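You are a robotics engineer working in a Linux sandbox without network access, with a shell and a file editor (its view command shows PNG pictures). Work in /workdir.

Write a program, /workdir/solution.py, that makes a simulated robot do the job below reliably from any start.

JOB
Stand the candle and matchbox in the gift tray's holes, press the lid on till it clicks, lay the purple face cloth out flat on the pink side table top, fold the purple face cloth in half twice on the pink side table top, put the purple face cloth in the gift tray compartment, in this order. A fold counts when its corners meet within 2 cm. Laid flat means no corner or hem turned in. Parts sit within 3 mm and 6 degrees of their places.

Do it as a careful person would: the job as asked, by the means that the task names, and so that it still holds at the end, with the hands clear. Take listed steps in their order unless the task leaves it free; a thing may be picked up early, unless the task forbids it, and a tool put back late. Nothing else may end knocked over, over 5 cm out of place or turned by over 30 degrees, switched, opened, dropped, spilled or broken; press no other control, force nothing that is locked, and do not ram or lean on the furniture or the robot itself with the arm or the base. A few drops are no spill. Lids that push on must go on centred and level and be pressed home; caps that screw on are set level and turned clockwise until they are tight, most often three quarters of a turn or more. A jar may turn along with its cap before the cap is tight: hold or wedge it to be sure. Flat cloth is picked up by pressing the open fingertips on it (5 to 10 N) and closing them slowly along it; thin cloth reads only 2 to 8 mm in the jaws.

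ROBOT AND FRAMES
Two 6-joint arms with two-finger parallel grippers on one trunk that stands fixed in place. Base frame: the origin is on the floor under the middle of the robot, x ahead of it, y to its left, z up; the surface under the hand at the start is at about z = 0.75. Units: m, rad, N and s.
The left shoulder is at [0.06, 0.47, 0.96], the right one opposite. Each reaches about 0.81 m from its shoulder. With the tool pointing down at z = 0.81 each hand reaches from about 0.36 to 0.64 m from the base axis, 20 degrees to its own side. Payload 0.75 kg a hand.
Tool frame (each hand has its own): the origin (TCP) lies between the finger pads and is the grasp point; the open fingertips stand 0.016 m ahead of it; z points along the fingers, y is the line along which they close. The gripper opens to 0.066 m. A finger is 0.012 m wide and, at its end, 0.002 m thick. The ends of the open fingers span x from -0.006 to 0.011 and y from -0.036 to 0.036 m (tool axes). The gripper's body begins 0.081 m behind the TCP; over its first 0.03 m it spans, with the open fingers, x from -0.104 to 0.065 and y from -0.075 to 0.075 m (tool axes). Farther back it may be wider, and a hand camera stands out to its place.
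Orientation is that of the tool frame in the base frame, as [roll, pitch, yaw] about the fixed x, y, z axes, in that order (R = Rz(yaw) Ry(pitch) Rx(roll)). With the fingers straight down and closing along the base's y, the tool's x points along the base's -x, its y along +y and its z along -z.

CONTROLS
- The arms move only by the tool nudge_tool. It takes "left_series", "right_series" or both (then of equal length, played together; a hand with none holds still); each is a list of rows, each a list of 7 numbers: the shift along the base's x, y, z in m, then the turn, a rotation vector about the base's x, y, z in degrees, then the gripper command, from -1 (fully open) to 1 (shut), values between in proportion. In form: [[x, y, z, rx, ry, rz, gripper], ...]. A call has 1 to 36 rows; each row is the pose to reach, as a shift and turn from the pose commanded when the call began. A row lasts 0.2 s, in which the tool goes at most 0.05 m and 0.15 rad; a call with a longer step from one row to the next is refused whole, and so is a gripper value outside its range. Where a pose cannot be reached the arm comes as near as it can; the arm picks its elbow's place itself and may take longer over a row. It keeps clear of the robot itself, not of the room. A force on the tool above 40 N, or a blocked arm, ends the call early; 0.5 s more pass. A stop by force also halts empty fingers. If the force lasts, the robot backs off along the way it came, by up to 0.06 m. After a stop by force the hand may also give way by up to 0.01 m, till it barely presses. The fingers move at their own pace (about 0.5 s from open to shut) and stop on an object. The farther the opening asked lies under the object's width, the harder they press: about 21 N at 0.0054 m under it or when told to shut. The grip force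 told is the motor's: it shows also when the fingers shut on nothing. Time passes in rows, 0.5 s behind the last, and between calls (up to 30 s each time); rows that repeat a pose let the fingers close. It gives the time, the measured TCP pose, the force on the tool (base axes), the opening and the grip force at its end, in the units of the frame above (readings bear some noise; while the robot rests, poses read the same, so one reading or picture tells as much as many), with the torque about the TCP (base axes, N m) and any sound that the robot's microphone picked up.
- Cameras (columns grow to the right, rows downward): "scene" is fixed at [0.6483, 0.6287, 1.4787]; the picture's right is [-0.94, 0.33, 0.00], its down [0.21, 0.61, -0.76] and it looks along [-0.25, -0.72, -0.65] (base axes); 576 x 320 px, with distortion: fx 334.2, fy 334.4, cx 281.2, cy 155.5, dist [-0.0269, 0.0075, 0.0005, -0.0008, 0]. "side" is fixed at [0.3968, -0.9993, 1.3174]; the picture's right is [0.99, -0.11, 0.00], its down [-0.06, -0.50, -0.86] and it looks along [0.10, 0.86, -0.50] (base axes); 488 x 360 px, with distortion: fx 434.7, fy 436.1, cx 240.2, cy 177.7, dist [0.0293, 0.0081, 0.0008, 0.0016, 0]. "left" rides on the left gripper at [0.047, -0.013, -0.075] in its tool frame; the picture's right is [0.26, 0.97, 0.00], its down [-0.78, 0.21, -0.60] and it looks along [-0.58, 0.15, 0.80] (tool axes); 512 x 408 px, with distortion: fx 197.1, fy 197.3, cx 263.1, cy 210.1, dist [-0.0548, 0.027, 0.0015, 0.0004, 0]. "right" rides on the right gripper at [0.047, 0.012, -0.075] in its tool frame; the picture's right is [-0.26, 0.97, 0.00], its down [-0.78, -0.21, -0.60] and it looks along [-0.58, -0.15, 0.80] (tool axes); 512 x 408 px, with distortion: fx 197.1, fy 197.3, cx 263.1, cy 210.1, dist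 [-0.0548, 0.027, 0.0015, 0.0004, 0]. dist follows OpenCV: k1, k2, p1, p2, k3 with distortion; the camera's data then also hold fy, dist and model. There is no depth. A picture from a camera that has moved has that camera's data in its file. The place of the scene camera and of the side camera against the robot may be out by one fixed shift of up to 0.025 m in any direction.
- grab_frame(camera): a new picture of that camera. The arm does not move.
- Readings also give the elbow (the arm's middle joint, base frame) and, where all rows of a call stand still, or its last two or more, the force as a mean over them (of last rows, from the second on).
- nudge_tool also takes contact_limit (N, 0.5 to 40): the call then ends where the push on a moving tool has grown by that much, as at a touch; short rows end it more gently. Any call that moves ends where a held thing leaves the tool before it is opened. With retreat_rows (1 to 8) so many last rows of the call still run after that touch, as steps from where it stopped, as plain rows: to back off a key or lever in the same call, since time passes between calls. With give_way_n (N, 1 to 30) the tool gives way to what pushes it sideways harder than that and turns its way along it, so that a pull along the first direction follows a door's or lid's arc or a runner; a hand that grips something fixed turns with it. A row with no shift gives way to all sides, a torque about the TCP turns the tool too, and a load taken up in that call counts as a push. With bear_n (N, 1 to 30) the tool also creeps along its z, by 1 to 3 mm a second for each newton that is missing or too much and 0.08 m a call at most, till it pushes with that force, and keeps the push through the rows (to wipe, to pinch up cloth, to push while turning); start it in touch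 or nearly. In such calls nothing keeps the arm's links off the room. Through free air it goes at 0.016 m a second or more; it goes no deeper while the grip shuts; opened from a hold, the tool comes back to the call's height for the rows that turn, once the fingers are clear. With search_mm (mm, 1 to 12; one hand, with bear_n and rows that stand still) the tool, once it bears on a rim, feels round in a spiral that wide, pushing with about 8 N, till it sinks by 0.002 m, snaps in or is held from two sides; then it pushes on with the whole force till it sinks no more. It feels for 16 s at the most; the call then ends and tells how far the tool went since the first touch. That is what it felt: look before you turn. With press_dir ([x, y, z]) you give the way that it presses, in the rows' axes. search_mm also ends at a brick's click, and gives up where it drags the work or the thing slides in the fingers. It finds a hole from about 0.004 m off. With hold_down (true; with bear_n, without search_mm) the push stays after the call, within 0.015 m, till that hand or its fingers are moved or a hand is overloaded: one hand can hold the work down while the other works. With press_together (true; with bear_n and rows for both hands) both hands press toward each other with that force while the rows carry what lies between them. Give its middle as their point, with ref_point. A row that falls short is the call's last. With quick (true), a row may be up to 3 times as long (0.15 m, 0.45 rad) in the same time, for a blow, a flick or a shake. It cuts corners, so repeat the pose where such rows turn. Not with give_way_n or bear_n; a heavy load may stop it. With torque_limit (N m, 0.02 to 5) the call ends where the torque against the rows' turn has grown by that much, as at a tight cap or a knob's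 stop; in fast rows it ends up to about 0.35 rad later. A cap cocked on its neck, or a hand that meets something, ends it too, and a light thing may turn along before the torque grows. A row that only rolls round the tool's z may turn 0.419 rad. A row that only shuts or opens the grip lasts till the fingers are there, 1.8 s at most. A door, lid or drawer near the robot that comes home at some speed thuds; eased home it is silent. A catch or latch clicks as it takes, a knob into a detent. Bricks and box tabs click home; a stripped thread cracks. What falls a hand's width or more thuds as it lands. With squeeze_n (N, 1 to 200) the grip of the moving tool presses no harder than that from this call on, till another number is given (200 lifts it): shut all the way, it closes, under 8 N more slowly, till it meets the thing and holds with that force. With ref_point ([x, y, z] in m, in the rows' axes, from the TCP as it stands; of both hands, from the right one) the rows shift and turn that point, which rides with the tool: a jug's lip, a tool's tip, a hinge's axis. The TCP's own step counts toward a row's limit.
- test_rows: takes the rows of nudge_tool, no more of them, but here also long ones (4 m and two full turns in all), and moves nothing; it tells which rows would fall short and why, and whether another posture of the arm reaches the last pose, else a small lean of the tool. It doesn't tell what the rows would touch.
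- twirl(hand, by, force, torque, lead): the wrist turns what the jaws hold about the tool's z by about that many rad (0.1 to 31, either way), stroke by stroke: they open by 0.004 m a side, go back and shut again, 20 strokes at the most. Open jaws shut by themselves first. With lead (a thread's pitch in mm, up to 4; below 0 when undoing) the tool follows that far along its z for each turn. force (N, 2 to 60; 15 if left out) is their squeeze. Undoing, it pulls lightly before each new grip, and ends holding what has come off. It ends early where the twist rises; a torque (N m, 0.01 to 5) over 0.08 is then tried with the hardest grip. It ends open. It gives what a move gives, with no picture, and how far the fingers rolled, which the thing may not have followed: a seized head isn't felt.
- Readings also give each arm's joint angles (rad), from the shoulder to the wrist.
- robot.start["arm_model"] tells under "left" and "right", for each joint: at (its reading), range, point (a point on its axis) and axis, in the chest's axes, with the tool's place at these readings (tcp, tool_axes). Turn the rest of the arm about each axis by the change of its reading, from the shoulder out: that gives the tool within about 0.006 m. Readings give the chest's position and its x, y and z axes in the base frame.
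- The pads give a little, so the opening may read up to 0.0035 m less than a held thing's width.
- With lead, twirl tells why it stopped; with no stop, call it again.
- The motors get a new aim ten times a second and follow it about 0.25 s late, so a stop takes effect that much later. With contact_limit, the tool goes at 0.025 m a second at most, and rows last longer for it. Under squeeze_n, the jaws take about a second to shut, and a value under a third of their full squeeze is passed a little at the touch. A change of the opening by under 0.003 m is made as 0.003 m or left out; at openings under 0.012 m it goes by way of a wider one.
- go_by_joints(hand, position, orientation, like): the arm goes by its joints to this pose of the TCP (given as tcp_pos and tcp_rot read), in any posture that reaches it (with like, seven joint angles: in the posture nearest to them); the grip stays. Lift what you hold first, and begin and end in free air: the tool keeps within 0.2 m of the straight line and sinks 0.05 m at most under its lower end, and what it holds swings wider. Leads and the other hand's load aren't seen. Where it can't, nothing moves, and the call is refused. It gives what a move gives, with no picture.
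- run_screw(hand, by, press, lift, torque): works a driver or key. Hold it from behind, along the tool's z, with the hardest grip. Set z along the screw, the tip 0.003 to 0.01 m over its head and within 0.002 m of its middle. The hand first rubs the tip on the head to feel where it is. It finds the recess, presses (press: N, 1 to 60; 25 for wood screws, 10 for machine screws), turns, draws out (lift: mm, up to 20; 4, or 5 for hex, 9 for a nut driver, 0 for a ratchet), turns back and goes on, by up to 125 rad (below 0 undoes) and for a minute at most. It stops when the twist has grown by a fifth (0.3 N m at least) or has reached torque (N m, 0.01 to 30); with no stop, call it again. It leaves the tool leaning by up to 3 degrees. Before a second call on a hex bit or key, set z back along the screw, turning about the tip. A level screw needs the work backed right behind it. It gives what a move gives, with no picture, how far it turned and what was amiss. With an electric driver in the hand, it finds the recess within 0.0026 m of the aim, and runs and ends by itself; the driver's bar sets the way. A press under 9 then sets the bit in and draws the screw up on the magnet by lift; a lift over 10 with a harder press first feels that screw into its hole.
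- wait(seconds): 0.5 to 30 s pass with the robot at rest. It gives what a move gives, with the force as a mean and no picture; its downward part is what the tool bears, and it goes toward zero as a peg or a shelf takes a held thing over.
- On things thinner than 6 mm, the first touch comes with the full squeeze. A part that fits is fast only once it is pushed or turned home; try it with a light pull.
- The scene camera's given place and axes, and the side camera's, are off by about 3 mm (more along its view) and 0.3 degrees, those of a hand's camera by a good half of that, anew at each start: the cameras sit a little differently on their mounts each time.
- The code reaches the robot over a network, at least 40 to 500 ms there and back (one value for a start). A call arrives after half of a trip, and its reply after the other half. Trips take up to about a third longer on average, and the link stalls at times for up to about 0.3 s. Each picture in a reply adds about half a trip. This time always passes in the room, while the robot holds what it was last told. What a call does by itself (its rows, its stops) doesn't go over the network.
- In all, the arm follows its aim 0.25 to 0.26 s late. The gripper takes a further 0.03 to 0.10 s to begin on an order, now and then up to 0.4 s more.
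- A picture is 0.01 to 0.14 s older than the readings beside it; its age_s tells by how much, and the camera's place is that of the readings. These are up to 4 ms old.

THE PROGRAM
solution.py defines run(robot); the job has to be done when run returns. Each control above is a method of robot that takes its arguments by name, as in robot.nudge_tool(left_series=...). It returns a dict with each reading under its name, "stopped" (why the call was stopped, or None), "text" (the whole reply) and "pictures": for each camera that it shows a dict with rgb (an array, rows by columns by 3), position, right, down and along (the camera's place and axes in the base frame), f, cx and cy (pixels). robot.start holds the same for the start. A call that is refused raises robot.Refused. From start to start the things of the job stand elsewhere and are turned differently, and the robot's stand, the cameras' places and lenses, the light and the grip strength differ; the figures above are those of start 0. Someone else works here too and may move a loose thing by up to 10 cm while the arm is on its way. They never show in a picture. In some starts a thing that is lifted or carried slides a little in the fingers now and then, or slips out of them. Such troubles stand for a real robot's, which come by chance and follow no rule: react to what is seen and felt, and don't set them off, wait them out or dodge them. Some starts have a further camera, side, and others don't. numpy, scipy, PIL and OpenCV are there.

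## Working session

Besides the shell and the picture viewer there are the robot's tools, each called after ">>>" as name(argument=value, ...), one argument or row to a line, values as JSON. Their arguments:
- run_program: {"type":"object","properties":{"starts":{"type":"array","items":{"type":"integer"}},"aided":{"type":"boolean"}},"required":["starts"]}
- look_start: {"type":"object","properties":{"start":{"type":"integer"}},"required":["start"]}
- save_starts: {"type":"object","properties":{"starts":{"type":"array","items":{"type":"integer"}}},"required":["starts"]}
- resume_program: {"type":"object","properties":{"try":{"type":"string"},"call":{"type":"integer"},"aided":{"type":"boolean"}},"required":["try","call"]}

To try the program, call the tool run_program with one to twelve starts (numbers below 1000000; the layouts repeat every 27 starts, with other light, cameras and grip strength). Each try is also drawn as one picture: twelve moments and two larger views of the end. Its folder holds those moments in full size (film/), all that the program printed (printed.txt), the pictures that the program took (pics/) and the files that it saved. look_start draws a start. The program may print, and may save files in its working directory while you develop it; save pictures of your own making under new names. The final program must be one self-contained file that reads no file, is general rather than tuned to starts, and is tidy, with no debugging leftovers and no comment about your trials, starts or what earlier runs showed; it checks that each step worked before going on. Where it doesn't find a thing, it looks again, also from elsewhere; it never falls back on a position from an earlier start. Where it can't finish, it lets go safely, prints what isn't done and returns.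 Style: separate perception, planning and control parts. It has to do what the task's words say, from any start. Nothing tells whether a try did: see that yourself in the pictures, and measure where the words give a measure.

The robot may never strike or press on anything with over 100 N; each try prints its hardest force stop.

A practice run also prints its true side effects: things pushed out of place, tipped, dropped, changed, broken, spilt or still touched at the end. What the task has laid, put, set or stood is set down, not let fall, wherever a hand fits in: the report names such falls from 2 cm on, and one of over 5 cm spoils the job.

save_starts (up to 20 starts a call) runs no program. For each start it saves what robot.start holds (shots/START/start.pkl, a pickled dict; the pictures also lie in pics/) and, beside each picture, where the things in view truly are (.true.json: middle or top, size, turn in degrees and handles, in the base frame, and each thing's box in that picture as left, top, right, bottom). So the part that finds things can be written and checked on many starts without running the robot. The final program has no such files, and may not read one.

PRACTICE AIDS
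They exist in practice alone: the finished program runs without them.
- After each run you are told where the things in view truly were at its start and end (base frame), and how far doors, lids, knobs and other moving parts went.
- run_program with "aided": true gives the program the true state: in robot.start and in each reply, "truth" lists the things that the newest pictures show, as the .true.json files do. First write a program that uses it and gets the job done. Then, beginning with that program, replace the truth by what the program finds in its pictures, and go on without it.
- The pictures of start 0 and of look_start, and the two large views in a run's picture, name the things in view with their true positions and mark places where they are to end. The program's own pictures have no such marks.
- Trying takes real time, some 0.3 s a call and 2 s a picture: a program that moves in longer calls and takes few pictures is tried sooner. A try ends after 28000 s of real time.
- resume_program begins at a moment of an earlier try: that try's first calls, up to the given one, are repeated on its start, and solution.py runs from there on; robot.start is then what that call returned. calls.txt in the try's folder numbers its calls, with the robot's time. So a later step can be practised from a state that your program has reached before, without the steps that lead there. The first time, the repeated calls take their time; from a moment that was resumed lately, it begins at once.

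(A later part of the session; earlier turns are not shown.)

```bash
cd /workdir; cat dev/src/42_part_plan.py dev/src/40_start.py dev/src/50_run.py
```

```text
@dataclass
class Fit:
    """Where a part goes in the tray: past a rim and down to a seat. The fingers take it depth below its top."""

    showing: Solid
    place: np.ndarray
    rim: float
    seat: float
    depth: float


CANDLE_TOP = TRAY_FLOOR + CANDLE.size[2]
FITS = {CANDLE: Fit(CANDLE.sunk(TRAY_HEIGHT - TRAY_FLOOR), ROUND_HOLE, TRAY_HEIGHT, TRAY_FLOOR, 0.023),
        MATCHBOX: Fit(MATCHBOX.sunk(TRAY_HEIGHT - TRAY_FLOOR), SLOT, TRAY_HEIGHT, TRAY_FLOOR, 0.012),
        LID: Fit(LID, ROUND_HOLE, CANDLE_TOP, CANDLE_TOP - 0.012, 0.010)}


class PartWork:
    """Finds the candle, the matchbox and the lid, and fits them with the right hand."""

    SIDE = "right"
    LEANS = (-0.72, 0.92)
    PECKS = 8

    def __init__(self, hands):
        self.hands, self.world = hands, hands.world
        self.poses, self.seated, self.cloth = {}, set(), np.zeros((0, 3))
        self.held, self.lid_top = None, UP

    # ---- Looking

    def look_round(self, spot):
        """Look at a spot, and note the loose things that stand there. Returns the view and the parts in it."""
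        view, seen = self.hands.look_at(self.SIDE, spot, 0.37), {}
        for solid in FITS:
            pose = None if solid in self.seated else Sighting(view, solid, self.world).search()
            if pose is not None and all(np.linalg.norm((pose - other)[:2, 3]) > 0.03 for other in seen.values()):
                seen[solid] = pose
        self.poses.update(seen)
        self.cloth = max(self.cloth, cloth_points(view, self.world), key=len)
        return view, seen

    def take_stock(self):
        self.hands.travel({"left": self.hands.rest("left")})
        for spot in lookouts(self.world)[:2]:
            self.look_round(spot)

    def inspect(self, solid, view, standing):
        """The pose of a part that may have fallen: spotted in a view, and then made out from close by."""
        others = [(other, pose) for other, pose in self.poses.items() if other is not solid]
        for rough in (Sighting(view, solid, self.world, others).search_fallen(), standing):
            if rough is not None:
                close = self.hands.look_at(self.SIDE, rough[:3, 3], 0.18, 0.2)
                pose = Sighting(close, solid, self.world, others).search_fallen([rough[:3, 3]])
                if pose is not None and self.world.is_work_area(pose[None, :3, 3]).all():
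                    return pose
        return None

    def find(self, solid, wary):
        """Where a part is. Unless wary, it is taken to stand if it seems to."""
        last = [at_height(self.poses[solid][:3, 3])] if solid in self.poses else []
        for wary, spot in product((wary, True), last + lookouts(self.world)):
            view, seen = self.look_round(spot)
            pose = self.inspect(solid, view, seen.get(solid)) if wary else seen.get(solid)
            if pose is not None:
                return upside_down(pose) if solid is LID and pose[:3, 2] @ self.lid_top < -0.5 else pose
        raise Unfinished(f"the {solid.name} was not found")

    def sight(self, solid, pose):
        """A close look at a part that is thought to be at a pose."""
        view = self.hands.look(self.SIDE, lambda view: grown(solid.silhouette(view, pose), 4))
        view.hidden &= ~shrunk(solid.silhouette(view, pose), 4) | view.dark
        return Sighting(view, solid, self.world)

    def check_hold(self, solid):
        """Measure anew how the part sits in the jaws. Tells whether it is still there."""
        if self.hands.holds(self.SIDE):
            sighting = self.sight(solid, self.world.tool(self.SIDE) @ self.held)
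            tool = self.world.tool(self.SIDE)
            self.held = invert(tool) @ sighting.in_jaws(tool @ self.held, tool)
        return self.hands.holds(self.SIDE)

    def obstacles(self, but):
        """Points on the tops of the things on the table, all but one part."""
        corners = rectangle(TRAY_HALF)
        wall = np.concatenate([np.linspace(a, b, 50) for a, b in zip(corners, np.roll(corners, 1, axis=0))])
        parts = [carry(pose, solid.corners) for solid, pose in self.poses.items() if solid is not but]
        rim = carry(self.world.tray, np.c_[wall, np.full(len(wall), TRAY_HEIGHT)])
        return np.concatenate([rim, self.cloth] + parts)

    # ---- Picking up

    def strain(self, hand, gap, obstacles):
        """How awkward a pose of the hand is, by its lean, its roll and its nearness to things."""
        nearby = (hand, shifted(hand, UP * 0.03), backed(hand, 0.04))
        if not all(self.hands.reaches(self.SIDE, pose) for pose in nearby) or self.hands.may_flip(self.SIDE, hand):
            return np.inf
        points = np.r_[hand_points(hand, gap), hand_points(backed(hand, 0.08), gap)[-10:]]
        roll = wrap(yaw_of(hand) - self.world.linkage[self.SIDE].azimuth(hand[:3, 3]))
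        crowding = max(0, 0.014 - room_over(points, obstacles)) / 0.007
        sinking = max(0, np.max(TABLE_Z + self.world.floor(points) + 0.003 - points[:, 2])) / 0.002
        in_clutter = self.world.is_cluttered(points).any()
        return abs(lean_of(hand)) + 0.1 * abs(roll) + crowding ** 2 + sinking ** 2 + 3 * in_clutter

    def jaw_lines(self, solid, pose):
        """The lines along which the jaws may close on a part, each with the gap for it and a handicap."""
        across = np.r_[heading(self.world.linkage[self.SIDE].azimuth(pose[:3, 3]) + np.pi / 2), 0]
        if not solid.is_round:
            lines = [(pose[:3, 1], solid.size[1] + 0.016, 0.0), (pose[:3, 0], FULL_OPENING, 0.6)]
        elif abs(pose[2, 2]) > 0.98:
            lines = [(turn(UP * roll) @ across, FULL_OPENING, 0.0) for roll in np.radians(np.arange(-89, 90, 14.8))]
        else:
            lines = [(unit(np.cross(UP, pose[:3, 2])), FULL_OPENING, 0.0)]
        return [(line * np.copysign(1, line @ across), gap, handicap + 2 * abs(line[2]))
                for line, gap, handicap in lines if abs(line[2]) < 0.75]

    def plan_grasp(self, solid, pose):
        """The hand's pose and the gap of its jaws that take a part with the least strain, or None.

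        One that has fallen is taken by its middle, with a lean from which the hand can stand it up.
        """
        depth, obstacles, grasps = FITS[solid].depth, self.obstacles(solid), []
        pad, pasts, least = pose[:3, 3], (0.008, 0.003, -0.003), self.LEANS[0]
        if stands(pose):
            pad, pasts, least = pad + UP * (solid.size[2] - depth) / 2, (depth / 2,), 0
        leans = np.arange(least, self.LEANS[1], 0.03)
        for (line, gap, handicap), lean, past in product(self.jaw_lines(solid, pose), leans, pasts):
            rotation = closing_along(line, lean)
            hand = tip_pose(pad + rotation[:, 2] * past, rotation)
            righted = lean_of(invert(pose) @ hand)
            handicap += 3 * abs(righted - np.clip(righted, *self.LEANS)) + 60 * (pasts[0] - past)
            grasps.append((handicap + self.strain(hand, gap, obstacles), hand, gap))
        cost, hand, gap = min(grasps, key=lambda grasp: grasp[0])
        return (hand, gap) if cost < np.inf else None

    def back_off(self, distance=0.07):
        self.hands.follow({self.SIDE: [backed(self.world.tool(self.SIDE), distance)]}, 0.015)

    def pick_up(self, solid, pose, sure_of_top=False):
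        """Take a part, looking on the way whether it is still where it was. Tells whether it is held."""
        hands, side, plan = self.hands, self.SIDE, self.plan_grasp(solid, pose)
        if plan is None:
            return False
        grasp, hands.gap[side] = plan
        clear, self.poses[solid] = FITS[solid].depth + (0.012 if stands(pose) else 0.025), pose
        for back, reach in ((0.09, 0.025), (clear, 0.012), (0.0, 0.005)):
            if back > clear:
                hands.travel({side: hands.within_reach(side, backed(grasp, back))})
            else:
                hands.settle({side: backed(grasp, clear)}, 0.002)
                hands.settle({side: backed(grasp, back)}, 0.003, 1)
            sighting = self.sight(solid, pose)
            if not stands(pose) and not sure_of_top and sighting.seems_reversed(pose):
                self.back_off()
                return self.pick_up(solid, upside_down(pose), True)
            seen = sighting.track(pose, reach, 0.45 if stands(pose) else 0.25)
            if seen is None and (stands(pose) or back > clear):
                self.back_off()
                return False
            if seen is not None:
                grasp, pose = (seen @ invert(pose)) @ grasp, seen
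                self.poses[solid] = pose
        hands.settle({side: grasp}, 0.003, 2)
        width = solid.size[1] if hands.gap[side] < solid.size[0] else solid.size[0]
        hands.grip([side], 0, 3)
        if abs(self.world.opening[side] + 0.001 - width) > 0.004:
            self.release(max(width, self.world.opening[side]))
            return False
        seen = self.sight(solid, pose).track(pose, 0.005)
        self.held = invert(self.world.tool(side)) @ (pose if seen is None else seen)
        return True

    def release(self, width):
        self.hands.grip([self.SIDE], min(FULL_OPENING, width + 0.016), 3)
        self.back_off()

    # ---- Putting in

    def aligned(self, solid):
        """The rotation in which the held part goes in, with the least roll of the hand."""
        tool = self.world.tool(self.SIDE)
        yaw = self.world.linkage[self.SIDE].azimuth(self.world.in_tray(FITS[solid].place))
        yaw = bearing((tool @ self.held)[:, 0]) + yaw - yaw_of(tool)
        return turn(UP * (yaw if solid.is_round else yaw + wrap(bearing(self.world.tray[:, 1]) - yaw, np.pi)))

    def carry_over(self, solid, goal):
        """Bring the held part to a pose, no higher than the things on its way need."""
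        pose, obstacles = self.world.tool(self.SIDE) @ self.held, self.obstacles(solid)
        way = np.linspace(pose[:2, 3], goal[:2, 3], 40)
        passed = np.linalg.norm(obstacles[:, None, :2] - way, axis=2).min(axis=1) < 0.055
        rise = obstacles[passed, 2].max(initial=TABLE_Z + TRAY_HEIGHT) + 0.012 - solid.lowest(pose)
        height = self.world.tip(self.SIDE)[2] - TABLE_Z + rise
        return self.hands.travel({self.SIDE: goal @ invert(self.held)}, height, 0.02)

    def foot(self, solid):
        return solid.lowest(self.world.tool(self.SIDE) @ self.held) - TABLE_Z

    def put_in(self, solid):
        """Line the held part up over its place and lower it; if it meets the rim, lift it and aim anew.

        Tells whether it went in. A lid that never does is taken to be upside down.
        """
        hands, side, fit = self.hands, self.SIDE, FITS[solid]

        def goal(height, offset=np.zeros(2)):
            return solid.resting(self.world.in_tray(fit.place + offset), self.aligned(solid), height)

        def hand_at(height, offset):
            return goal(height, offset) @ invert(self.held)

        for peck in range(self.PECKS):
            offset = 0.0006 * peck ** 0.7 * heading(2.4 * peck)
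            for _ in range(3):
                if hands.holds(side) and hands.miss(side, hand_at(fit.rim + 0.006, offset)) > 0.015:
                    self.carry_over(solid, goal(fit.rim + 0.014))
                    self.check_hold(solid)
            if hands.holds(side):
                hands.settle({side: hand_at(fit.rim + 0.006, offset)}, 0.001)
            if not self.check_hold(solid):
                return False
            hands.settle({side: hand_at(fit.rim + 0.003, offset)}, 0.0008, 6)
            hands.follow({side: [hand_at(fit.rim - 0.006, offset)]}, 0.003)
            aimed = self.held
            if self.foot(solid) < fit.rim - 0.002 and self.world.upthrust[side] < 5.5 + 0.5 * peck:
                hands.shift([side], UP * min(0, fit.seat - self.foot(solid)), 0.004)
                hands.press([side], 5)
                if self.is_home(solid):
                    return True
            hands.shift([side], UP * (fit.rim + 0.007 - self.foot(solid)), 0.006)
            if not self.check_hold(solid) or not solid.is_round and tilt_of(invert(aimed) @ self.held) > 0.1:
                return False
        if solid is LID:
            self.held = upside_down(self.held)
        return False

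    def is_home(self, solid):
        """Whether the held part is so far in that it will come to rest on its seat."""
        fit = FITS[solid]
        self.check_hold(fit.showing)
        return self.foot(solid) < fit.seat + 0.42 * (fit.rim - fit.seat)

    def roomy_spots(self, solid):
        """Places on the bare table to put a part down, each with a handicap for want of room or of easy reach."""
        grid = np.array(list(product(np.arange(-0.18, 0.12, 0.03), np.arange(-0.53, -0.1, 0.03), [0])))
        spots, obstacles = carry(self.world.table, grid), self.obstacles(solid)
        room = np.linalg.norm(spots[:, None, :2] - obstacles[:, :2], axis=2).min(axis=1)
        room *= self.world.floor(spots) == 0
        away = np.linalg.norm(spots[:, :2] - self.world.linkage[self.SIDE].shoulder[:2], axis=1)
        handicaps = 6 * np.abs(away - 0.37) + 20 * np.maximum(0, 0.1 - room)
        return [(spots[k], handicaps[k]) for k in np.argsort(handicaps)[:40]]

    def set_aside(self, solid):
        """Stand the held part on the bare table. If the hand cannot turn it that far, it lays it there, side on."""
        hands, side, obstacles, places = self.hands, self.SIDE, self.obstacles(solid), []
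        lean, rolls = lean_of(invert(self.held)), (-90, -45, 0, 45, 90)
        while abs(lean - np.clip(lean, *self.LEANS)) > 0.3:
            lean, rolls = lean - np.sign(lean) * np.pi / 2, (-90, 90)
        for (spot, handicap), roll in product(self.roomy_spots(solid), np.radians(rolls)):
            line = np.r_[heading(self.world.linkage[side].azimuth(spot) + roll + np.pi / 2), 0]
            pose = solid.resting(spot, closing_along(line, np.clip(lean, *self.LEANS)) @ self.held[:3, :3], 0.005)
            places.append((handicap + self.strain(pose @ invert(self.held), solid.size[0], obstacles), pose))
        pose = min(places, key=lambda place: place[0])[1]
        aloft = hands.posture(side, at_height(self.world.tip(side), 0.1), upright(yaw_of(self.world.tool(side))))
        for goal in (aloft, shifted(pose, UP * 0.015) @ invert(self.held)):
            if hands.holds(side):
                hands.travel({side: goal}, 0.1, 0.02)
        if self.check_hold(solid):
            hands.settle({side: pose @ invert(self.held)}, 0.002)
            hands.press([side], 4)

    def let_go(self, solid):
        """Open the jaws, and note where the part was last held."""
        self.poses[solid], holds = self.world.tool(self.SIDE) @ self.held, self.hands.holds(self.SIDE)
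        if solid is LID:
            self.lid_top = self.poses[LID][:3, 2] if holds else UP
        self.release(self.world.opening[self.SIDE] if holds else FULL_OPENING)

    def home(self, solid):
        fit = FITS[solid]
        return solid.resting(self.world.in_tray(fit.place), self.world.tray[:3, :3] @ turn(UP * np.pi / 2), fit.seat)

    def is_seated(self, solid):
        """Whether the part is seen in its place, from one of two points of view."""
        if np.linalg.norm(self.poses[solid][:2, 3] - self.home(solid)[:2, 3]) > 0.05:
            return False
        for distance, lean in ((0.22, 0.3), (0.17, 0.1)):
            view = self.hands.look_at(self.SIDE, self.home(solid)[:3, 3], distance, lean)
            pose = Sighting(view, FITS[solid].showing, self.world).track(self.home(solid), 0.004, 0.2)
            if pose is not None and np.linalg.norm(pose[:3, 3] - self.home(solid)[:3, 3]) < 0.0035:
                return True
        return False

    def fit(self, solid):
        """Put a part in its place, and see that it is there. One that has fallen over is first stood up."""
        self.hands.heard = ""
        for attempt in range(12):
            pose = self.find(solid, attempt > 0)
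            if not self.pick_up(solid, pose):
                continue
            if not (stands(pose) and self.put_in(solid)) and self.hands.holds(self.SIDE):
                self.set_aside(solid)
            self.let_go(solid)
            if self.is_seated(solid):
                self.seated.add(solid)
                self.poses[solid] = self.home(solid)
                self.world.hole_level = CANDLE_TOP
                return
        raise Unfinished(f"the {solid.name} is not in its place")

    def press_lid(self):
        """Press the shut fingers on the middle of the lid, harder each time, until it clicks."""
        hands, side = self.hands, self.SIDE
        hands.grip([side], 0)
        for force in (18, 25, 32, 36):
            if "snap" in hands.heard:
                return
            top = hands.posture(side, self.world.in_tray(ROUND_HOLE, CANDLE_TOP + 0.006))
            hands.settle({side: shifted(top, UP * 0.02)})
            self.sight(LID, self.poses[LID])
            hands.settle({side: hands.posture(side, self.world.in_tray(ROUND_HOLE, CANDLE_TOP + 0.006))})
            hands.press([side], force, 2.0)
            self.back_off(0.04)
        if "snap" not in hands.heard:
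            raise Unfinished("the lid did not click")
# ======================================================================================
# Planning
# ======================================================================================

def get_bearings(hands):
    """Find the table and the tray, and calibrate both arms by them."""
    world, pictures = hands.world, hands.robot.start["pictures"]
    for attempt in range(4):
        first = [world.hand_view(side, pictures[side]) for side in SIDES]
        views = [View(pictures["scene"])] + first
        if world.find_table(views) and world.find_tray(views):
            hands.travel({"left": hands.viewpoint("left", world.in_tray([0, 0.12]), 0.33),
                          "right": hands.viewpoint("right", world.in_tray([0, -0.2]), 0.4)})
            second = [world.hand_view(side, hands.picture(side)) for side in SIDES]
            if world.calibrate(first + second):
                for view in second:
                    world.register([view])
                if world.orient_tray(second[1]):
                    return
        hands.travel({side: hands.posture(side, at_height([0.35 + 0.04 * attempt, sign * (0.4 - 0.06 * attempt)], 0.3))
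                      for side, sign in zip(SIDES, (1, -1))}, 0.2)
        pictures = {camera: hands.picture(camera) for camera in ("scene",) + SIDES}
    raise Unfinished("the tray was not found")


def lookouts(world):
    """Points to look at, one after another, so as to see all of the table that the right hand works on."""
    spots = [(-0.1, -0.36), (0.07, -0.13), (0.09, -0.42), (-0.1, -0.1), (-0.15, -0.5), (0.0, 0.1)]
    return list(carry(world.table, np.c_[spots, np.zeros(len(spots))]))
def withdraw(hands):
    """Set down whatever is held, and take the hands clear of the work."""
    for side in SIDES:
        if hands.holds(side):
            down = shifted(hands.world.tool(side), UP * (TABLE_Z - hands.world.tip(side)[2]))
            hands.follow({side: [down]}, contact_limit=8)
            hands.grip([side], FULL_OPENING, 3)
    hands.travel({side: hands.rest(side) for side in SIDES}, 0.15)


def run(robot):
    hands = Hands(robot, World(robot.start))
    parts, cloth = PartWork(hands), ClothWork(hands)
    steps = [("find the tray", lambda: get_bearings(hands)),
             ("look over the table", parts.take_stock),
             ("stand the candle in its hole", lambda: parts.fit(CANDLE)),
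             ("stand the matchbox in its slot", lambda: parts.fit(MATCHBOX)),
             ("put the lid on", lambda: parts.fit(LID)),
             ("press the lid home", parts.press_lid),
             ("lay the cloth out and fold it twice", cloth.fold),
             ("put the cloth in the compartment", cloth.stow)]
    for done, (_, step) in enumerate(steps):
        try:
            step()
        except (Unfinished, robot.Refused) as trouble:
            print(f"Stopped: {trouble}. Not done: {'; '.join(name for name, _ in steps[done:])}.")
            break
    withdraw(hands)
```

```bash
cd /workdir; cat dev/src/22_parts.py dev/src/30_control.py
```

```text
class Solid:
    """A convex part about its middle: its shape and its colours. One without contrasts goes by any edge."""

    name, size, corners, is_round, least_score = "", None, None, True, 0.7
    contrast = inner_contrast = None

    def colours(self, view, plain):
        """Masks of the colour that gives the part away, and of all that it may show."""
        raise NotImplementedError

    def hull(self, view, pose):
        """The corners that make up the silhouette, in their order."""
        corners = carry(pose, self.corners)
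        return corners[cv2.convexHull(view.project(corners).astype(np.float32), returnPoints=False)[:, 0]]

    def silhouette(self, view, pose):
        return view.region(self.hull(view, pose))

    def inner_edges(self, eye):
        """Points on the border of the telling colour inside the silhouette, with their outward directions."""
        return np.zeros((2, 0, 3))

    def edges(self, view, pose):
        """Points, tangents and outward directions of edges, and which of them lie inside the silhouette."""
        hull = self.hull(view, pose)
        runs = np.roll(hull, -1, axis=0) - hull
        lengths = np.linalg.norm(view.project(hull + runs) - view.project(hull), axis=1)
        counts = np.maximum(1, lengths // 2.5).astype(int)
        shares = np.concatenate([(np.arange(count) + 0.5) / count for count in counts])[:, None]
        hull, runs = np.repeat(hull, counts, axis=0), np.repeat(runs, counts, axis=0)
        points = hull + shares * runs
        inner, outwards = self.inner_edges(carry(invert(pose), view.pose[:3, 3]))
        return (np.r_[points, carry(pose, inner)], np.r_[unit(runs), np.cross(UP, outwards) @ pose[:3, :3].T],
                np.r_[unit(points - pose[:3, 3]), outwards @ pose[:3, :3].T],
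                np.arange(len(points) + len(inner)) >= len(points))

    def lowest(self, pose):
        return carry(pose, self.corners)[:, 2].min()

    def standing(self):
        """The rotations in which it may stand, in steps."""
        return [turn(UP * yaw) for yaw in ([0] if self.is_round else np.radians(np.arange(0, 180, 12)))]

    def fallen(self):
        """The rotations in which it may lie or lean, in steps."""
        return [turn(UP * yaw) @ turn(axis * tilt) for axis in np.eye(3)[:1 if self.is_round else 2]
                for tilt in np.radians([22, 42, 65, 90]) for yaw in np.radians(np.arange(0, 360, 15))]

    def misfit(self, view, pose):
        """How far the colours in the silhouette speak against a pose, from 0 to 1."""
        return 0.0

    def sunk(self, depth):
        """What shows of the part when its foot is that deep in a hole."""
        rest = copy(self)
        rest.corners = np.maximum(self.corners, [-1, -1, depth - self.size[2] / 2])
        return rest

    def resting(self, xy, rotation, height=0.0):
        """The pose in which the part, so turned, rests at a height over the table."""
        return frame(rotation, at_height(xy, height - self.lowest(frame(rotation))))


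def circle(radius, z):
    return np.c_[radius * heading(np.linspace(0, 2 * np.pi, 72, endpoint=False)).T, np.full(72, z)]


class Candle(Solid):
    name, size, least_score = "candle", np.array([0.056, 0.056, 0.052]), 0.45
    contrast, inner_contrast = (0.5, 1.0, 0.0, 0.0), (0.3, -1.0, 0.0, 0.0)
    corners = np.r_[circle(0.0276, -0.026), circle(0.028, 0.0127), circle(0.0261, 0.026)]
    bore, wax_top = 0.0248, 0.0178

    def colours(self, view, plain):
        return view.wax, ~plain & ~view.card

    def inner_edges(self, eye):
        """The border of the wax as seen through the tin's mouth."""
        levels, rings = (self.wax_top, self.size[2] / 2), []
        for z, other in (levels, levels[::-1]):
            ring = circle(self.bore, z)
            through = eye + (ring - eye) * (other - eye[2]) / (z - eye[2])
            rings.append(ring[(np.hypot(*through[:, :2].T) < self.bore) & (eye[2] > levels[1])])
        ring = np.concatenate(rings)
        return ring, unit(ring * [1, 1, 0])

    def misfit(self, view, pose):
        border = carry(pose, self.inner_edges(carry(invert(pose), view.pose[:3, 3]))[0])
        wax = np.zeros(view.wax.shape, np.uint8)
        if len(border):
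            cv2.fillConvexPoly(wax, cv2.convexHull(np.int32(np.round(view.project(border)))), 1)
        shown = self.silhouette(view, pose) & ~view.hidden
        return np.sum((wax != view.wax) & shown) / (1 + shown.sum())


class Lid(Solid):
    name, size = "lid", np.array([0.058, 0.058, 0.016])
    contrast = inner_contrast = (0.0, 1.0, 0.0, 0.0)
    corners = np.r_[circle(0.0284, -0.008), circle(0.0288, 0.0073)]

    def colours(self, view, plain):
        """It mirrors the lamp as white and the table as copper."""
        redness, blueness, light = view.colour[:3]
        metal = view.gold | (redness > 0.42) & (blueness < -0.1) & ~view.dark
        return metal, metal | view.yellow & ~plain | (light > 0.35) & ~view.pink


class Matchbox(Solid):
    name, size, is_round, least_score = "matchbox", np.array([0.053, 0.015, 0.037]), False, 0.9
    corners = np.r_[np.c_[rectangle([1, 1]), [-1] * 4], np.c_[rectangle([1, 1]), [1] * 4]] * size / 2

    def colours(self, view, plain):
        return view.card, ~plain & ~view.gold & ~view.wax

    def inner_edges(self, eye):
        """Where the dark top meets the pale end that faces the eye."""
        out = np.array([np.sign(eye[0]), 0, 0])
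        across = np.linspace(-0.8, 0.8, 16 * int(abs(eye[0]) > 0.6 * self.size[0]))
        return (out + UP + np.outer(across, [0, 1, 0])) * self.size / 2, np.tile(out, (len(across), 1))

    def misfit(self, view, pose):
        """It has to show some card, and its pale lettering lies in the upper half of a face."""
        card, eye = view.card[self.silhouette(view, pose)], carry(invert(pose), view.pose[:3, 3])
        line = np.linspace([-0.018, 0.0075, 0.0075], [0.018, 0.0075, 0.0075], 30) * [1, np.sign(eye[1]), 1]
        upper, lower = (sample(view.colour[2], view.project(carry(pose, line * [1, 1, way]))).mean() for way in (1, -1))
        return 0.5 * (card.sum() < 0.08 * len(card)) + 0.1 * (lower > upper + 0.05)


CANDLE, MATCHBOX, LID = Candle(), Matchbox(), Lid()


class Sighting:
    """Evidence for one part in one view, which may show other parts at known poses."""

    TUMBLED = [0.005, 0.005, 0.002, 0.1, 0.1, 0.1]

    def __init__(self, view, solid, world, others=()):
        self.view, self.solid, self.world = copy(view), solid, world
        plain = view.pink | view.purple | (view.yellow & ~view.gold & world.tray_mask(view, 0.002))
        self.marks, own = solid.colours(view, plain)
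        for other, pose in others:
            own &= self.marks | ~grown(other.silhouette(view, pose), 2)
        self.votes = np.float32(np.where(own, view.table | view.gold | self.marks, -1) * ~view.hidden)
        if solid.contrast is None:
            self.view.hidden = np.zeros_like(view.hidden)

    def slide(self, pose, reach):
        """Shift a pose, level, to where its silhouette best covers the part's colours. Also gives a score."""
        view = self.view
        outline = view.project(self.solid.hull(view, pose))
        middle = view.project(pose[:3, 3])
        scale = view.focal[0] / np.linalg.norm(pose[:3, 3] - view.pose[:3, 3])
        band, reach = int(0.003 * scale) + 2, int(reach * scale) + 1
        low = np.floor(outline.min(axis=0)) - band
        size = np.minimum(outline.max(axis=0) - low, 500).astype(int) + band + 2
        inside = cv2.fillConvexPoly(np.zeros(size[::-1], np.uint8), np.int32(16 * (outline - low)), 1, shift=4) > 0
        kernel = np.float32(np.where(inside, 1, -1) * grown(inside, band))
        patch = cv2.warpAffine(self.votes, np.c_[np.eye(2), reach - low], tuple(map(int, size + 2 * reach)))
        _, score, _, best = cv2.minMaxLoc(cv2.matchTemplate(patch, kernel, cv2.TM_CCORR))
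        place = view.ground(middle + best - reach, pose[2, 3] - TABLE_Z)[0]
        return frame(pose[:3, :3], place), score / np.abs(kernel).sum()

    def refine(self, pose, spread, radii, axes=np.eye(3)):
        """Move the part's edges onto the picture's; spread says how far it may shift along and turn about some axes.

        Returns the pose and the share of its visible edges that lie on one.
        """
        view, solid, start, stiffness = self.view, self.solid, pose, np.kron(np.eye(2), axes) / spread
        prior = stiffness @ stiffness.T
        for radius in radii:
            edges = solid.edges(view, pose)
            points, tangents, outwards, inner = (values[view.sees(edges[0])] for values in edges)
            if len(points) < 12:
                return pose, 0.0
            normals = view.normals(points, tangents, outwards)
            contrast = solid.contrast and np.where(inner[:, None], solid.inner_contrast, solid.contrast)
            pixels, found = view.find_edges(points, normals, radius, contrast)
            if solid.contrast:
                found &= np.where(inner, sample(self.marks, pixels - 2 * normals) > 0.5,
                                  sample(self.votes, pixels + 2.5 * normals) < 0)
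            local = carry(invert(pose), points)
            for _ in range(3):
                points = carry(pose, local)
                errors = np.sum((view.project(points) - pixels) * normals, axis=1)
                slopes = view.slopes(points, normals)
                jacobian = np.c_[slopes, np.cross(points - pose[:3, 3], slopes)]
                weighted = jacobian.T * found * robust_weights(errors, 0.7 * radius) / 1.5 ** 2
                pull = weighted @ errors + prior @ twist_between(start, pose)
                pose = twisted(pose, -np.linalg.solve(weighted @ jacobian + prior, pull))
        return pose, np.mean(found & (np.abs(errors) < 1.2))

    def track(self, pose, reach, least=0.45):
        """The part's pose if it stands within reach of where it did, else None."""
        pose, score = self.slide(pose, reach)
        spread = [0.005, 0.005, 1e-4, 1e-4, 1e-4, 1e-4 if self.solid.is_round else 0.15]
        pose, share = self.refine(pose, spread if stands(pose) else self.TUMBLED, (6, 4, 3, 2))
        return pose if score > 0.85 or score > 0.4 and share > least else None

    def seems_reversed(self, pose):
        """Whether the part's colours show its top at the other end."""
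        pose = self.slide(pose, 0.012)[0]
        return self.solid.misfit(self.view, pose) > self.solid.misfit(self.view, upside_down(pose)) + 0.04

    def in_jaws(self, pose, tool):
        """The pose of a held part, which can only have slid and swung between the pads."""
        spread = [0.003, 0.0003, 0.003, 0.005, 0.06, 0.005]
        best, share = self.refine(pose, spread, (3, 2), tool[:3, :3])
        for x, z, swing in product((-0.004, 0, 0.004), (0, 0.004, 0.008), (-0.2, 0, 0.2)) if share < 0.7 else []:
            moved = tool @ frame(turn([0, swing, 0]), (x, 0, z)) @ invert(tool) @ pose
            other, other_share = self.refine(moved, spread, (6, 3, 2), tool[:3, :3])
            if other_share > share + 0.15:
                best, share = other, other_share - 0.15
        return best

    def at_rest(self, xy, rotation):
        """The pose in which the part, so turned, rests at a point. Only upright will it stay on the candle."""
        corners = self.solid.corners @ rotation.T
        floor = np.minimum(self.world.floor(xy[:2] + 0.85 * corners[:, :2]),
                           np.inf if stands(rotation) else TRAY_HEIGHT)
        return frame(rotation, at_height(xy, np.max(floor - corners[:, 2])))

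    def spots(self, mask, least):
        """Where the largest patches of a mask lie, if on the working part of the table."""
        middles = [np.argwhere(blob).mean(axis=0)[::-1] for blob in blobs(mask & self.view.table, least)[:8]]
        spots = self.view.ground(middles, 0.75 * self.solid.size[2]) if middles else np.zeros((0, 3))
        return spots[self.world.is_work_area(spots)]

    def search(self):
        """The pose of the part if it stands anywhere in the picture, else None."""
        options = [self.slide(self.at_rest(spot, rotation), 0.025)
                   for spot in self.spots(self.marks & (self.votes != 0), 12) for rotation in self.solid.standing()]
        pose, score = max(options, key=lambda option: option[1], default=(None, 0))
        if score < min(0.55, self.solid.least_score):
            return None
        return self.track(self.at_rest(pose[:3, 3], pose[:3, :3]), 0.003)

    def search_fallen(self, spots=None):
        """The pose of the part, however it lies near some spots or anywhere in the picture, else None."""
        view, solid, options, best = self.view, self.solid, [], (self.solid.least_score, None)
        if spots is None:
            smooth = cv2.GaussianBlur(self.votes, (0, 0), 4)
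            spots = self.spots(grown(smooth > np.maximum(0.1, cv2.dilate(smooth, np.ones((31, 31))) - 0.1), 2), 1)
        for spot, rotation in product(spots, solid.standing() + solid.fallen()):
            pose = frame(rotation, spot)
            for reach in (0.03, 0.008, 0.004):
                pose, score = self.slide(self.at_rest(pose[:3, 3], rotation), reach)
            options.append((score - solid.misfit(view, pose), pose))
        for _, pose in sorted(options, key=lambda option: -option[0])[:12]:
            pose, share = self.refine(pose, self.TUMBLED, (5, 3, 2))
            score = self.slide(pose, 0)[1] - solid.misfit(view, pose) + share / 2
            best = max(best, (score, pose), key=lambda option: option[0])
        if best[1] is None or not stands(best[1]):
            return best[1]
        return self.at_rest(best[1][:3, 3], turn(UP * bearing(best[1][:, 0])))
# ======================================================================================
# Control
# ======================================================================================

def in_steps(tracks, shift, angle):
    """Lists of poses, filled in alike so that no step is longer than a shift or an angle."""
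    filled = [track[:1] for track in tracks]
    for legs in zip(*(zip(track, track[1:]) for track in tracks)):
        twists = np.array([twist_between(*leg) for leg in legs])
        count = int((np.linalg.norm(twists.reshape(-1, 2, 3), axis=2) / [shift, angle]).max()) + 1
        for poses, (start, _), twist in zip(filled, legs, twists):
            poses += [twisted(start, twist * (k + 1) / count) for k in range(count)]
    return filled


class Hands:
    """Moves the arms to corrected poses, takes pictures and keeps the world up to date."""

    LONGEST = 0.59
    FRICTION = np.array([3.5, 12, 8, 2, 3, 4.5]) / 1000

    def __init__(self, robot, world):
        self.robot, self.world, self.heard = robot, world, ""
        self.gap = {side: FULL_OPENING for side in SIDES}
        self.lag = {side: np.zeros(6) for side in SIDES}

    def posture(self, side, tip, rotation=None, spare=np.zeros(3)):
        """A pose with the fingertips at tip, leaning away from a rotation no more than the arm's reach needs.

        From there the hand can go on by the shift spare.
        """
        azimuth = self.world.linkage[side].azimuth(tip)
        rotation = upright(azimuth) if rotation is None else rotation
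        for lean in np.arange(0, 0.91, 0.02):
            pose = tip_pose(tip, leaning(rotation, lean, azimuth))
            if self.reaches(side, pose) and self.reaches(side, shifted(pose, spare)):
                break
        return pose

    def reaches(self, side, pose):
        return self.world.linkage[side].stretch(pose) < self.LONGEST

    def may_flip(self, side, pose):
        """Whether a pose has the wrist so straight, or bent so far back, that it would flip over on the way."""
        twist, bend = self.world.linkage[side].inverse(pose, self.world.angles[side])[3:5]
        return abs(bend) < 0.35 or bend * np.cos(twist) < -0.1

    def _nudge(self, series, **options):
        reply = self.robot.nudge_tool(**{side + "_series": rows for side, rows in series.items()}, **options)
        self.world.take_readings(reply)
        self.heard += str(reply.get("heard", ""))
        if reply["stopped"] or "bear_n" in options:
            self.lag.update({side: np.zeros(6) for side in series})
        return reply

    def _row(self, side, twist=np.zeros(6)):
        grip = np.clip(1 - 2 * self.gap[side] / FULL_OPENING, -1, 1)
        return [float(value) for value in np.r_[twist[:3], np.degrees(twist[3:]), grip]]

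    def _aims(self, side, poses):
        """What to command for each pose: its reading, led by the lag that friction gives each joint."""
        linkage, lag = self.world.linkage[side], self.lag[side]
        angles = last = linkage.inverse(poses[0], self.world.angles[side])
        aims = []
        for pose in poses:
            reading, angles = self.world.reading_for(side, pose, angles)
            moved = np.abs(angles - last) > 0.001
            lag, last = np.where(moved, np.sign(angles - last) * self.FRICTION, lag), np.where(moved, angles, last)
            aims.append(twisted(reading, linkage.forward(angles)[1] @ lag))
        self.lag[side] = lag
        return aims

    def follow(self, paths, pace=0.035, **options):
        """Take the hands together through their lists of poses. Tells whether nothing stopped them."""
        sides = list(paths)
        tracks = in_steps([[self.world.tool(side)] + list(paths[side]) for side in sides], pace, 0.12)
        aims = in_steps([self._aims(side, track[:23]) for side, track in zip(sides, tracks)], 0.049, 0.147)
        series = {side: [self._row(side, twist_between(track[0], pose)) for pose in track[1:37]]
                  for side, track in zip(sides, aims)}
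        if self._nudge(series, **options)["stopped"]:
            return False
        remaining = {side: track[23:] for side, track in zip(sides, tracks)}
        return len(tracks[0]) <= 23 or self.follow(remaining, pace, **options)

    def miss(self, side, pose):
        """How far the hand is from a pose, with a turn counted as the shift it makes 4 cm away."""
        twist = twist_between(self.world.tool(side), pose)
        return np.hypot(np.linalg.norm(twist[:3]), 0.04 * np.linalg.norm(twist[3:]))

    def settle(self, goals, within=0.0015, tries=3):
        """Move to poses, and correct for what the soft joints fall short."""
        for attempt in range(tries):
            paths = {side: [pose] for side, pose in goals.items() if self.miss(side, pose) > within + 0.0002 * attempt}
            if not paths or not self.follow(paths, 0.02):
                break

    def route(self, side, goal, height):
        """Poses that lead up to a height over the table, across, and down to a goal."""
        linkage, now = self.world.linkage[side], self.world.tool(side)
        ends = [shifted(pose, UP * max(0, TABLE_Z + height - carry(pose, FINGERTIP)[2])) for pose in (now, goal)]
        tips = [carry(pose, FINGERTIP) for pose in ends]
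        rolls = [wrap(yaw_of(pose) - linkage.azimuth(tip)) for pose, tip in zip(ends, tips)]
        middle = np.mean(tips, axis=0)
        halfway = frame(turn(UP * (np.mean(rolls) - rolls[0] + linkage.azimuth(middle) - linkage.azimuth(tips[0])))
                        @ now[:3, :3], np.mean(ends, axis=0)[:3, 3])
        way = ends[:1] + [halfway] * int(abs(rolls[1] - rolls[0]) > 2) + ends[1:]
        return [self.within_reach(side, pose) for pose in way] + [goal]

    def within_reach(self, side, pose):
        linkage = self.world.linkage[side]
        excess = max(0, linkage.stretch(pose) - self.LONGEST - 0.005)
        return shifted(pose, -1.1 * excess * np.r_[heading(linkage.azimuth(pose[:3, 3])), 0])

    def travel(self, goals, height=0.11, pace=0.04):
        routes = {side: self.route(side, goal, height) for side, goal in goals.items()}
        longest = max(map(len, routes.values()))
        return self.follow({side: way[:1] * (longest - len(way)) + way for side, way in routes.items()}, pace)

    def swing(self, side, pose, angles):
        """Go by the joints to a pose in free air, in the posture nearest to some angles. Tells whether it went."""
        reading, angles = self.world.reading_for(side, pose, angles)
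        orientation = Rotation.from_matrix(reading[:3, :3]).as_euler("xyz")
        try:
            reply = self.robot.go_by_joints(hand=side, position=reading[:3, 3].tolist(),
                                            orientation=orientation.tolist(), like=np.insert(angles, 2, 0).tolist())
        except self.robot.Refused:
            return False
        self.world.take_readings(reply)
        self.lag[side] = np.zeros(6)
        return not reply["stopped"]

    def shift(self, sides, shift, pace=0.02):
        paths = {side: [self.within_reach(side, shifted(self.world.tool(side), shift))] for side in sides}
        return self.follow(paths, pace)

    def grip(self, sides, gap, rows=1, drift=None, **options):
        """Bring the jaws to a gap, in as many equal steps as rows, while each hand drifts by a twist."""
        series, start = {side: [] for side in sides}, dict(self.gap)
        for share in np.linspace(0, 1, rows + 1)[1:]:
            for side in sides:
                self.gap[side] = start[side] + share * (gap - start[side])
                series[side].append(self._row(side, share * (drift[side] if drift else np.zeros(6))))
        return self._nudge(series, **options)

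    def press(self, sides, force, seconds=1.0, **options):
        """Creep straight down and bear on what is there."""
        series = {side: [self._row(side)] * int(np.ceil(seconds / 0.2)) for side in sides}
        return self._nudge(series, bear_n=force, press_dir=[0, 0, -1], **options)

    def touch(self, poses, force):
        """Come down gently to poses just over a surface, and bear on it."""
        paths = {side: [shifted(pose, UP * rise) for rise in (0.025, 0.012, 0)] for side, pose in poses.items()}
        self.follow(paths, 0.012)
        self.press(list(poses), force, 0.8)

    def slide_jaws(self, still, gap, force, scoop=0.0):
        """Shut or open the jaws while they bear down, so that the finger that lies a given way stays put.

        The hand may turn by the angle scoop meanwhile, which keeps the other finger low.
        """
        drift = {side: np.r_[way * (0.6 * (self.gap[side] - gap) - 0.03 * scoop), scoop * np.cross(way, UP)]
                 for side, way in still.items()}
        self.grip(list(still), gap, 4, drift, bear_n=force, press_dir=[0, 0, -1])
        self.grip(list(still), gap)

    def drag(self, side, twist, force):
        """Shift and turn a hand while it bears down."""
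        count = int(np.linalg.norm(twist * [1, 1, 1, 0.2, 0.2, 0.2]) / 0.012) + 2
        rows = [self._row(side, share * twist) for share in np.linspace(0, 1, count)[1:]]
        self._nudge({side: rows}, bear_n=force, press_dir=[0, 0, -1])

    def rest(self, side, height=0.2):
        """A pose out of the other hand's way."""
        across = 0.42 if side == "left" else -0.15
        return self.posture(side, carry(self.world.table, [0.1 - TABLE_HALF[0], across, height]))

    def holds(self, side):
        return self.world.opening[side] > self.gap[side] + 0.0012

    def viewpoint(self, side, target, distance, lean=0.0):
        """A hand pose whose camera has a point in the clear part of its picture."""
        mount = self.world.mount[side]
        spot = carry(mount, distance * unit(np.array([0.0, -0.55, 1.0])))
        yaw = self.world.linkage[side].azimuth(target)
        for lean in np.arange(lean, 1.0, 0.04):
            rotation = hand_pose(target, yaw, lean)[:3, :3]
            pose = frame(rotation, target - rotation @ spot)
            if self.reaches(side, pose):
                break
        return pose

    def picture(self, camera):
        return self.robot.grab_frame(camera=camera)["pictures"][camera]

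    def look(self, side, covered=None):
        """Take a picture with a hand's camera and calibrate the arm by it, but for what is covered in it."""
        view = self.world.hand_view(side, self.picture(side))
        if covered:
            view.covered = covered(view)
        self.world.register([view])
        if view.tray_match < 0.25:
            self.world.refind_tray(view, View(self.picture("scene")))
        return view

    def look_at(self, side, target, distance, lean=0.0):
        self.travel({side: self.viewpoint(side, target, distance, lean)})
        return self.look(side)
```

```bash
cd /workdir; ls runs/039_start149/pics | head -60; cat > /tmp/m.py <<'E'
import cv2,glob,sys,numpy as np
fs=sys.argv[3:]; cols=int(sys.argv[2])
ims=[]
for f in fs:
    im=cv2.imread(f); im=cv2.resize(im,(512,408)); cv2.putText(im,f.split('/')[-1],(5,20),0,0.6,(0,255,0),2); ims.append(im)
while len(ims)%cols: ims.append(np.zeros_like(ims[0]))
cv2.imwrite(sys.argv[1],np.vstack([np.hstack(ims[i:i+cols]) for i in range(0,len(ims),cols)]))
E
python3 /tmp/m.py /tmp/a149.png 3 $(ls runs/039_start149/pics/*right.png runs/039_start149/pics/*right.jpg 2>/dev/null | tail -12 | head -9); cat runs/039_start150/calls.txt | tail -70 | cut -c1-200
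```

```text
000_left.json
000_left.png
000_right.json
000_right.png
000_scene.json
000_scene.png
000_side.json
000_side.png
002_left.json
002_left.png
003_right.json
003_right.png
007_right.json
007_right.png
009_right.json
009_right.png
012_right.json
012_right.png
014_right.json
014_right.png
019_right.json
019_right.png
021_right.json
021_right.png
024_right.json
024_right.png
027_right.json
027_right.png
029_right.json
029_right.png
032_right.json
032_right.png
035_right.json
035_right.png
038_right.json
038_right.png
041_right.json
041_right.png
043_right.json
043_right.png
046_right.json
046_right.png
052_right.json
052_right.png
055_right.json
055_right.png
058_right.json
058_right.png
060_right.json
060_right.png
063_right.json
063_right.png
070_right.json
070_right.png
075_right.json
075_right.png
078_right.json
078_right.png
080_right.json
080_right.png
518 877.0 s nudge_tool
519 877.2 s grab_frame
520 878.9 s nudge_tool
521 879.2 s grab_frame
522 881.0 s nudge_tool
523 881.3 s grab_frame
524 883.0 s nudge_tool
525 884.9 s nudge_tool
526 886.4 s nudge_tool
527 887.4 s nudge_tool
528 888.6 s nudge_tool
529 890.0 s nudge_tool
530 890.2 s grab_frame
531 891.8 s nudge_tool
532 892.0 s grab_frame
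533 893.7 s nudge_tool
534 895.6 s nudge_tool
535 897.1 s nudge_tool
536 898.1 s nudge_tool
537 899.3 s nudge_tool
538 900.7 s nudge_tool
539 900.9 s grab_frame
540 902.5 s nudge_tool
541 902.7 s grab_frame
542 904.4 s nudge_tool
543 906.3 s nudge_tool
544 907.9 s nudge_tool
545 908.8 s nudge_tool
546 910.0 s nudge_tool
547 911.4 s nudge_tool
548 911.6 s grab_frame
549 913.2 s nudge_tool
550 913.4 s grab_frame
551 915.2 s nudge_tool
552 917.0 s nudge_tool
553 918.6 s nudge_tool
554 919.5 s nudge_tool
555 920.7 s nudge_tool
556 922.1 s nudge_tool
557 922.4 s grab_frame
558 923.9 s nudge_tool
559 924.2 s grab_frame
560 925.9 s nudge_tool
561 927.8 s nudge_tool
562 929.3 s nudge_tool
563 930.3 s nudge_tool
564 931.6 s nudge_tool
565 933.0 s nudge_tool
566 933.3 s grab_frame
567 934.9 s nudge_tool
568 935.2 s grab_frame
569 937.0 s nudge_tool
570 938.8 s nudge_tool
571 940.4 s nudge_tool
572 941.3 s nudge_tool
573 942.5 s nudge_tool
574 943.9 s nudge_tool
575 944.2 s grab_frame
576 945.7 s nudge_tool
577 946.0 s grab_frame
578 947.7 s nudge_tool
579 949.5 s nudge_tool
580 951.1 s nudge_tool
581 952.1 s nudge_tool
582 953.2 s nudge_tool
583 954.6 s nudge_tool
584 954.9 s grab_frame
585 956.4 s nudge_tool
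586 956.7 s grab_frame
587 958.6 s nudge_tool
```

View /tmp/a149.png

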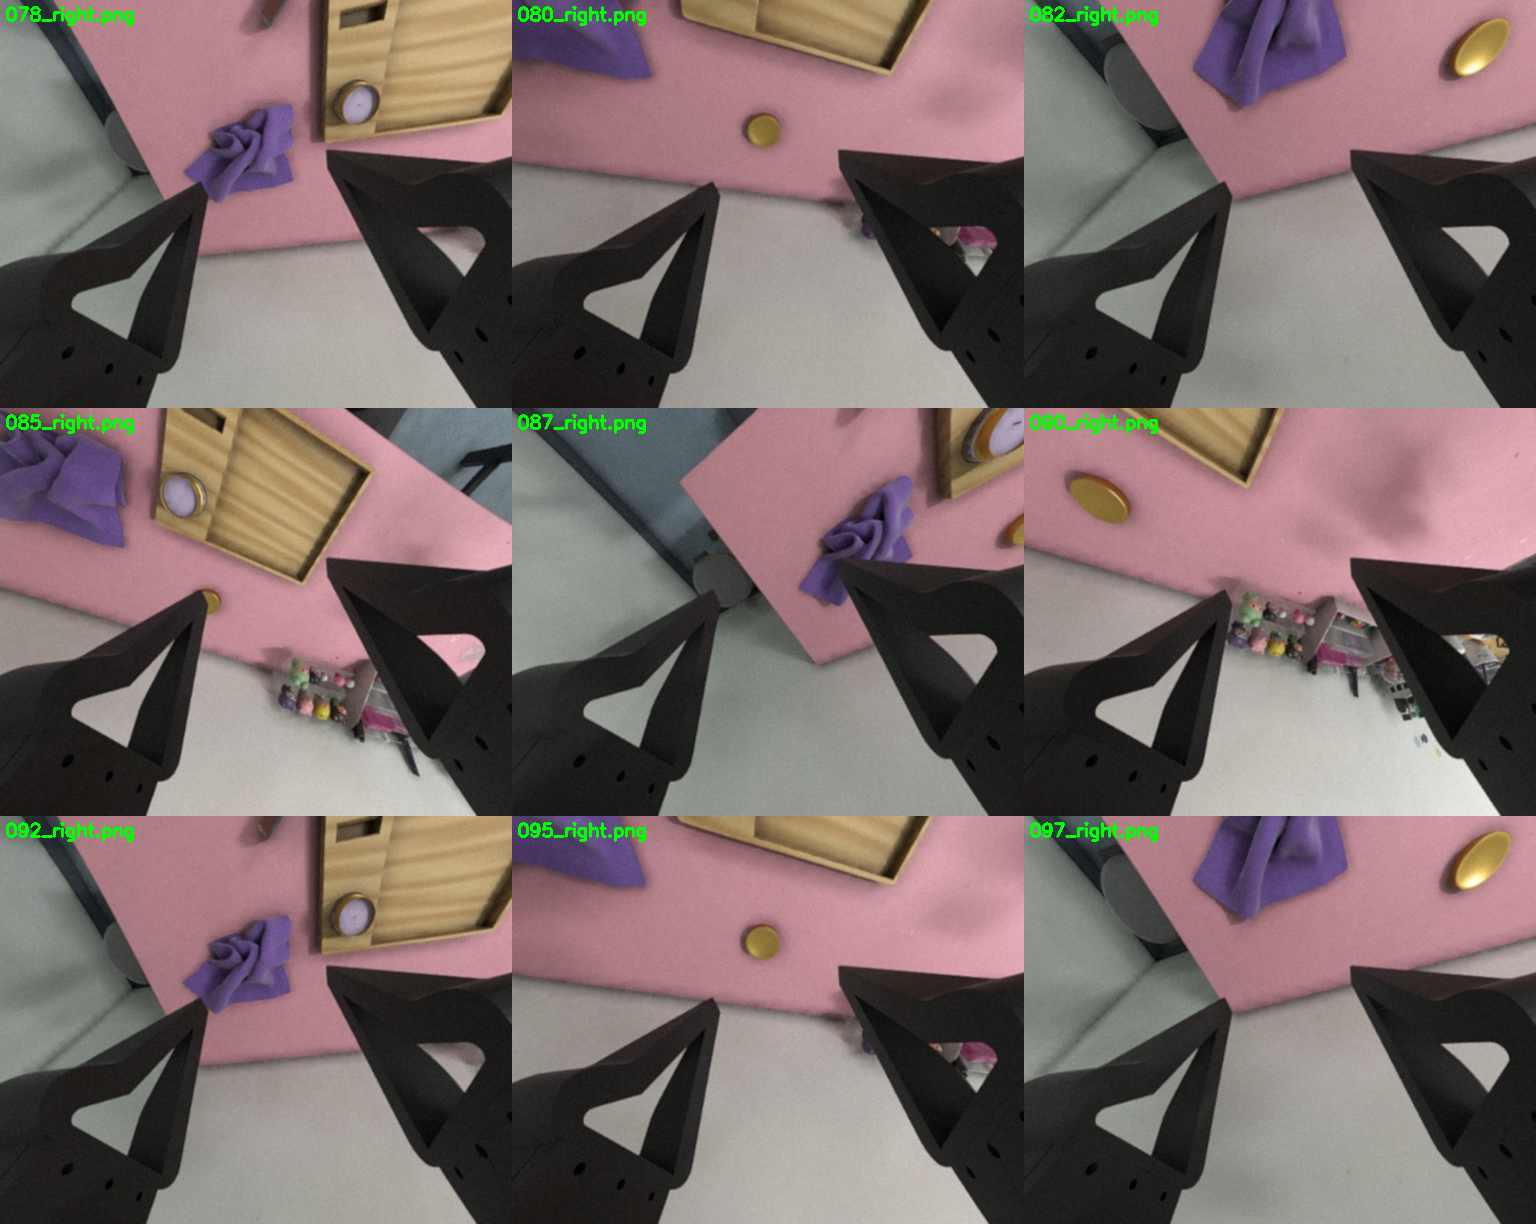

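```bash
cd /workdir; P=runs/039_start149/pics; python3 /tmp/m.py /tmp/a149.png 3 $P/000_right.png $P/003_right.png $P/007_right.png $P/009_right.png $P/070_right.png $P/075_right.png; sed -n 60,110p runs/039_start149/calls.txt | cut -c1-100 | tr '\n' ';'; ls $P | grep png | tr '\n' ' '
```

```text
60 60.5 s nudge_tool;61 60.6 s grab_frame;62 62.3 s nudge_tool;63 63.9 s nudge_tool;64 65.3 s nudge_tool;65 65.3 s grab_frame;66 67.4 s nudge_tool;67 67.4 s grab_frame;68 69.7 s nudge_tool;69 69.8 s grab_frame;70 72.3 s nudge_tool;71 72.3 s grab_frame;72 75.2 s nudge_tool;73 75.3 s grab_frame;74 78.6 s nudge_tool;75 78.7 s grab_frame;76 82.7 s nudge_tool;77 82.8 s grab_frame;78 85.9 s nudge_tool;79 85.9 s grab_frame;80 88.8 s nudge_tool;81 89.0 s grab_frame;82 91.5 s nudge_tool;83 91.6 s grab_frame;84 94.5 s nudge_tool;85 94.5 s grab_frame;86 97.9 s nudge_tool;87 97.9 s grab_frame;88 101.8 s nudge_tool;89 101.9 s grab_frame;90 104.2 s nudge_tool;000_left.png 000_right.png 000_scene.png 000_side.png 002_left.png 003_right.png 007_right.png 009_right.png 012_right.png 014_right.png 019_right.png 021_right.png 024_right.png 027_right.png 029_right.png 032_right.png 035_right.png 038_right.png 041_right.png 043_right.png 046_right.png 052_right.png 055_right.png 058_right.png 060_right.png 063_right.png 070_right.png 075_right.png 078_right.png 080_right.png 082_right.png 085_right.png 087_right.png 090_right.png 092_right.png 095_right.png 097_right.png 100_right.png 102_right.png 105_right.png 
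```

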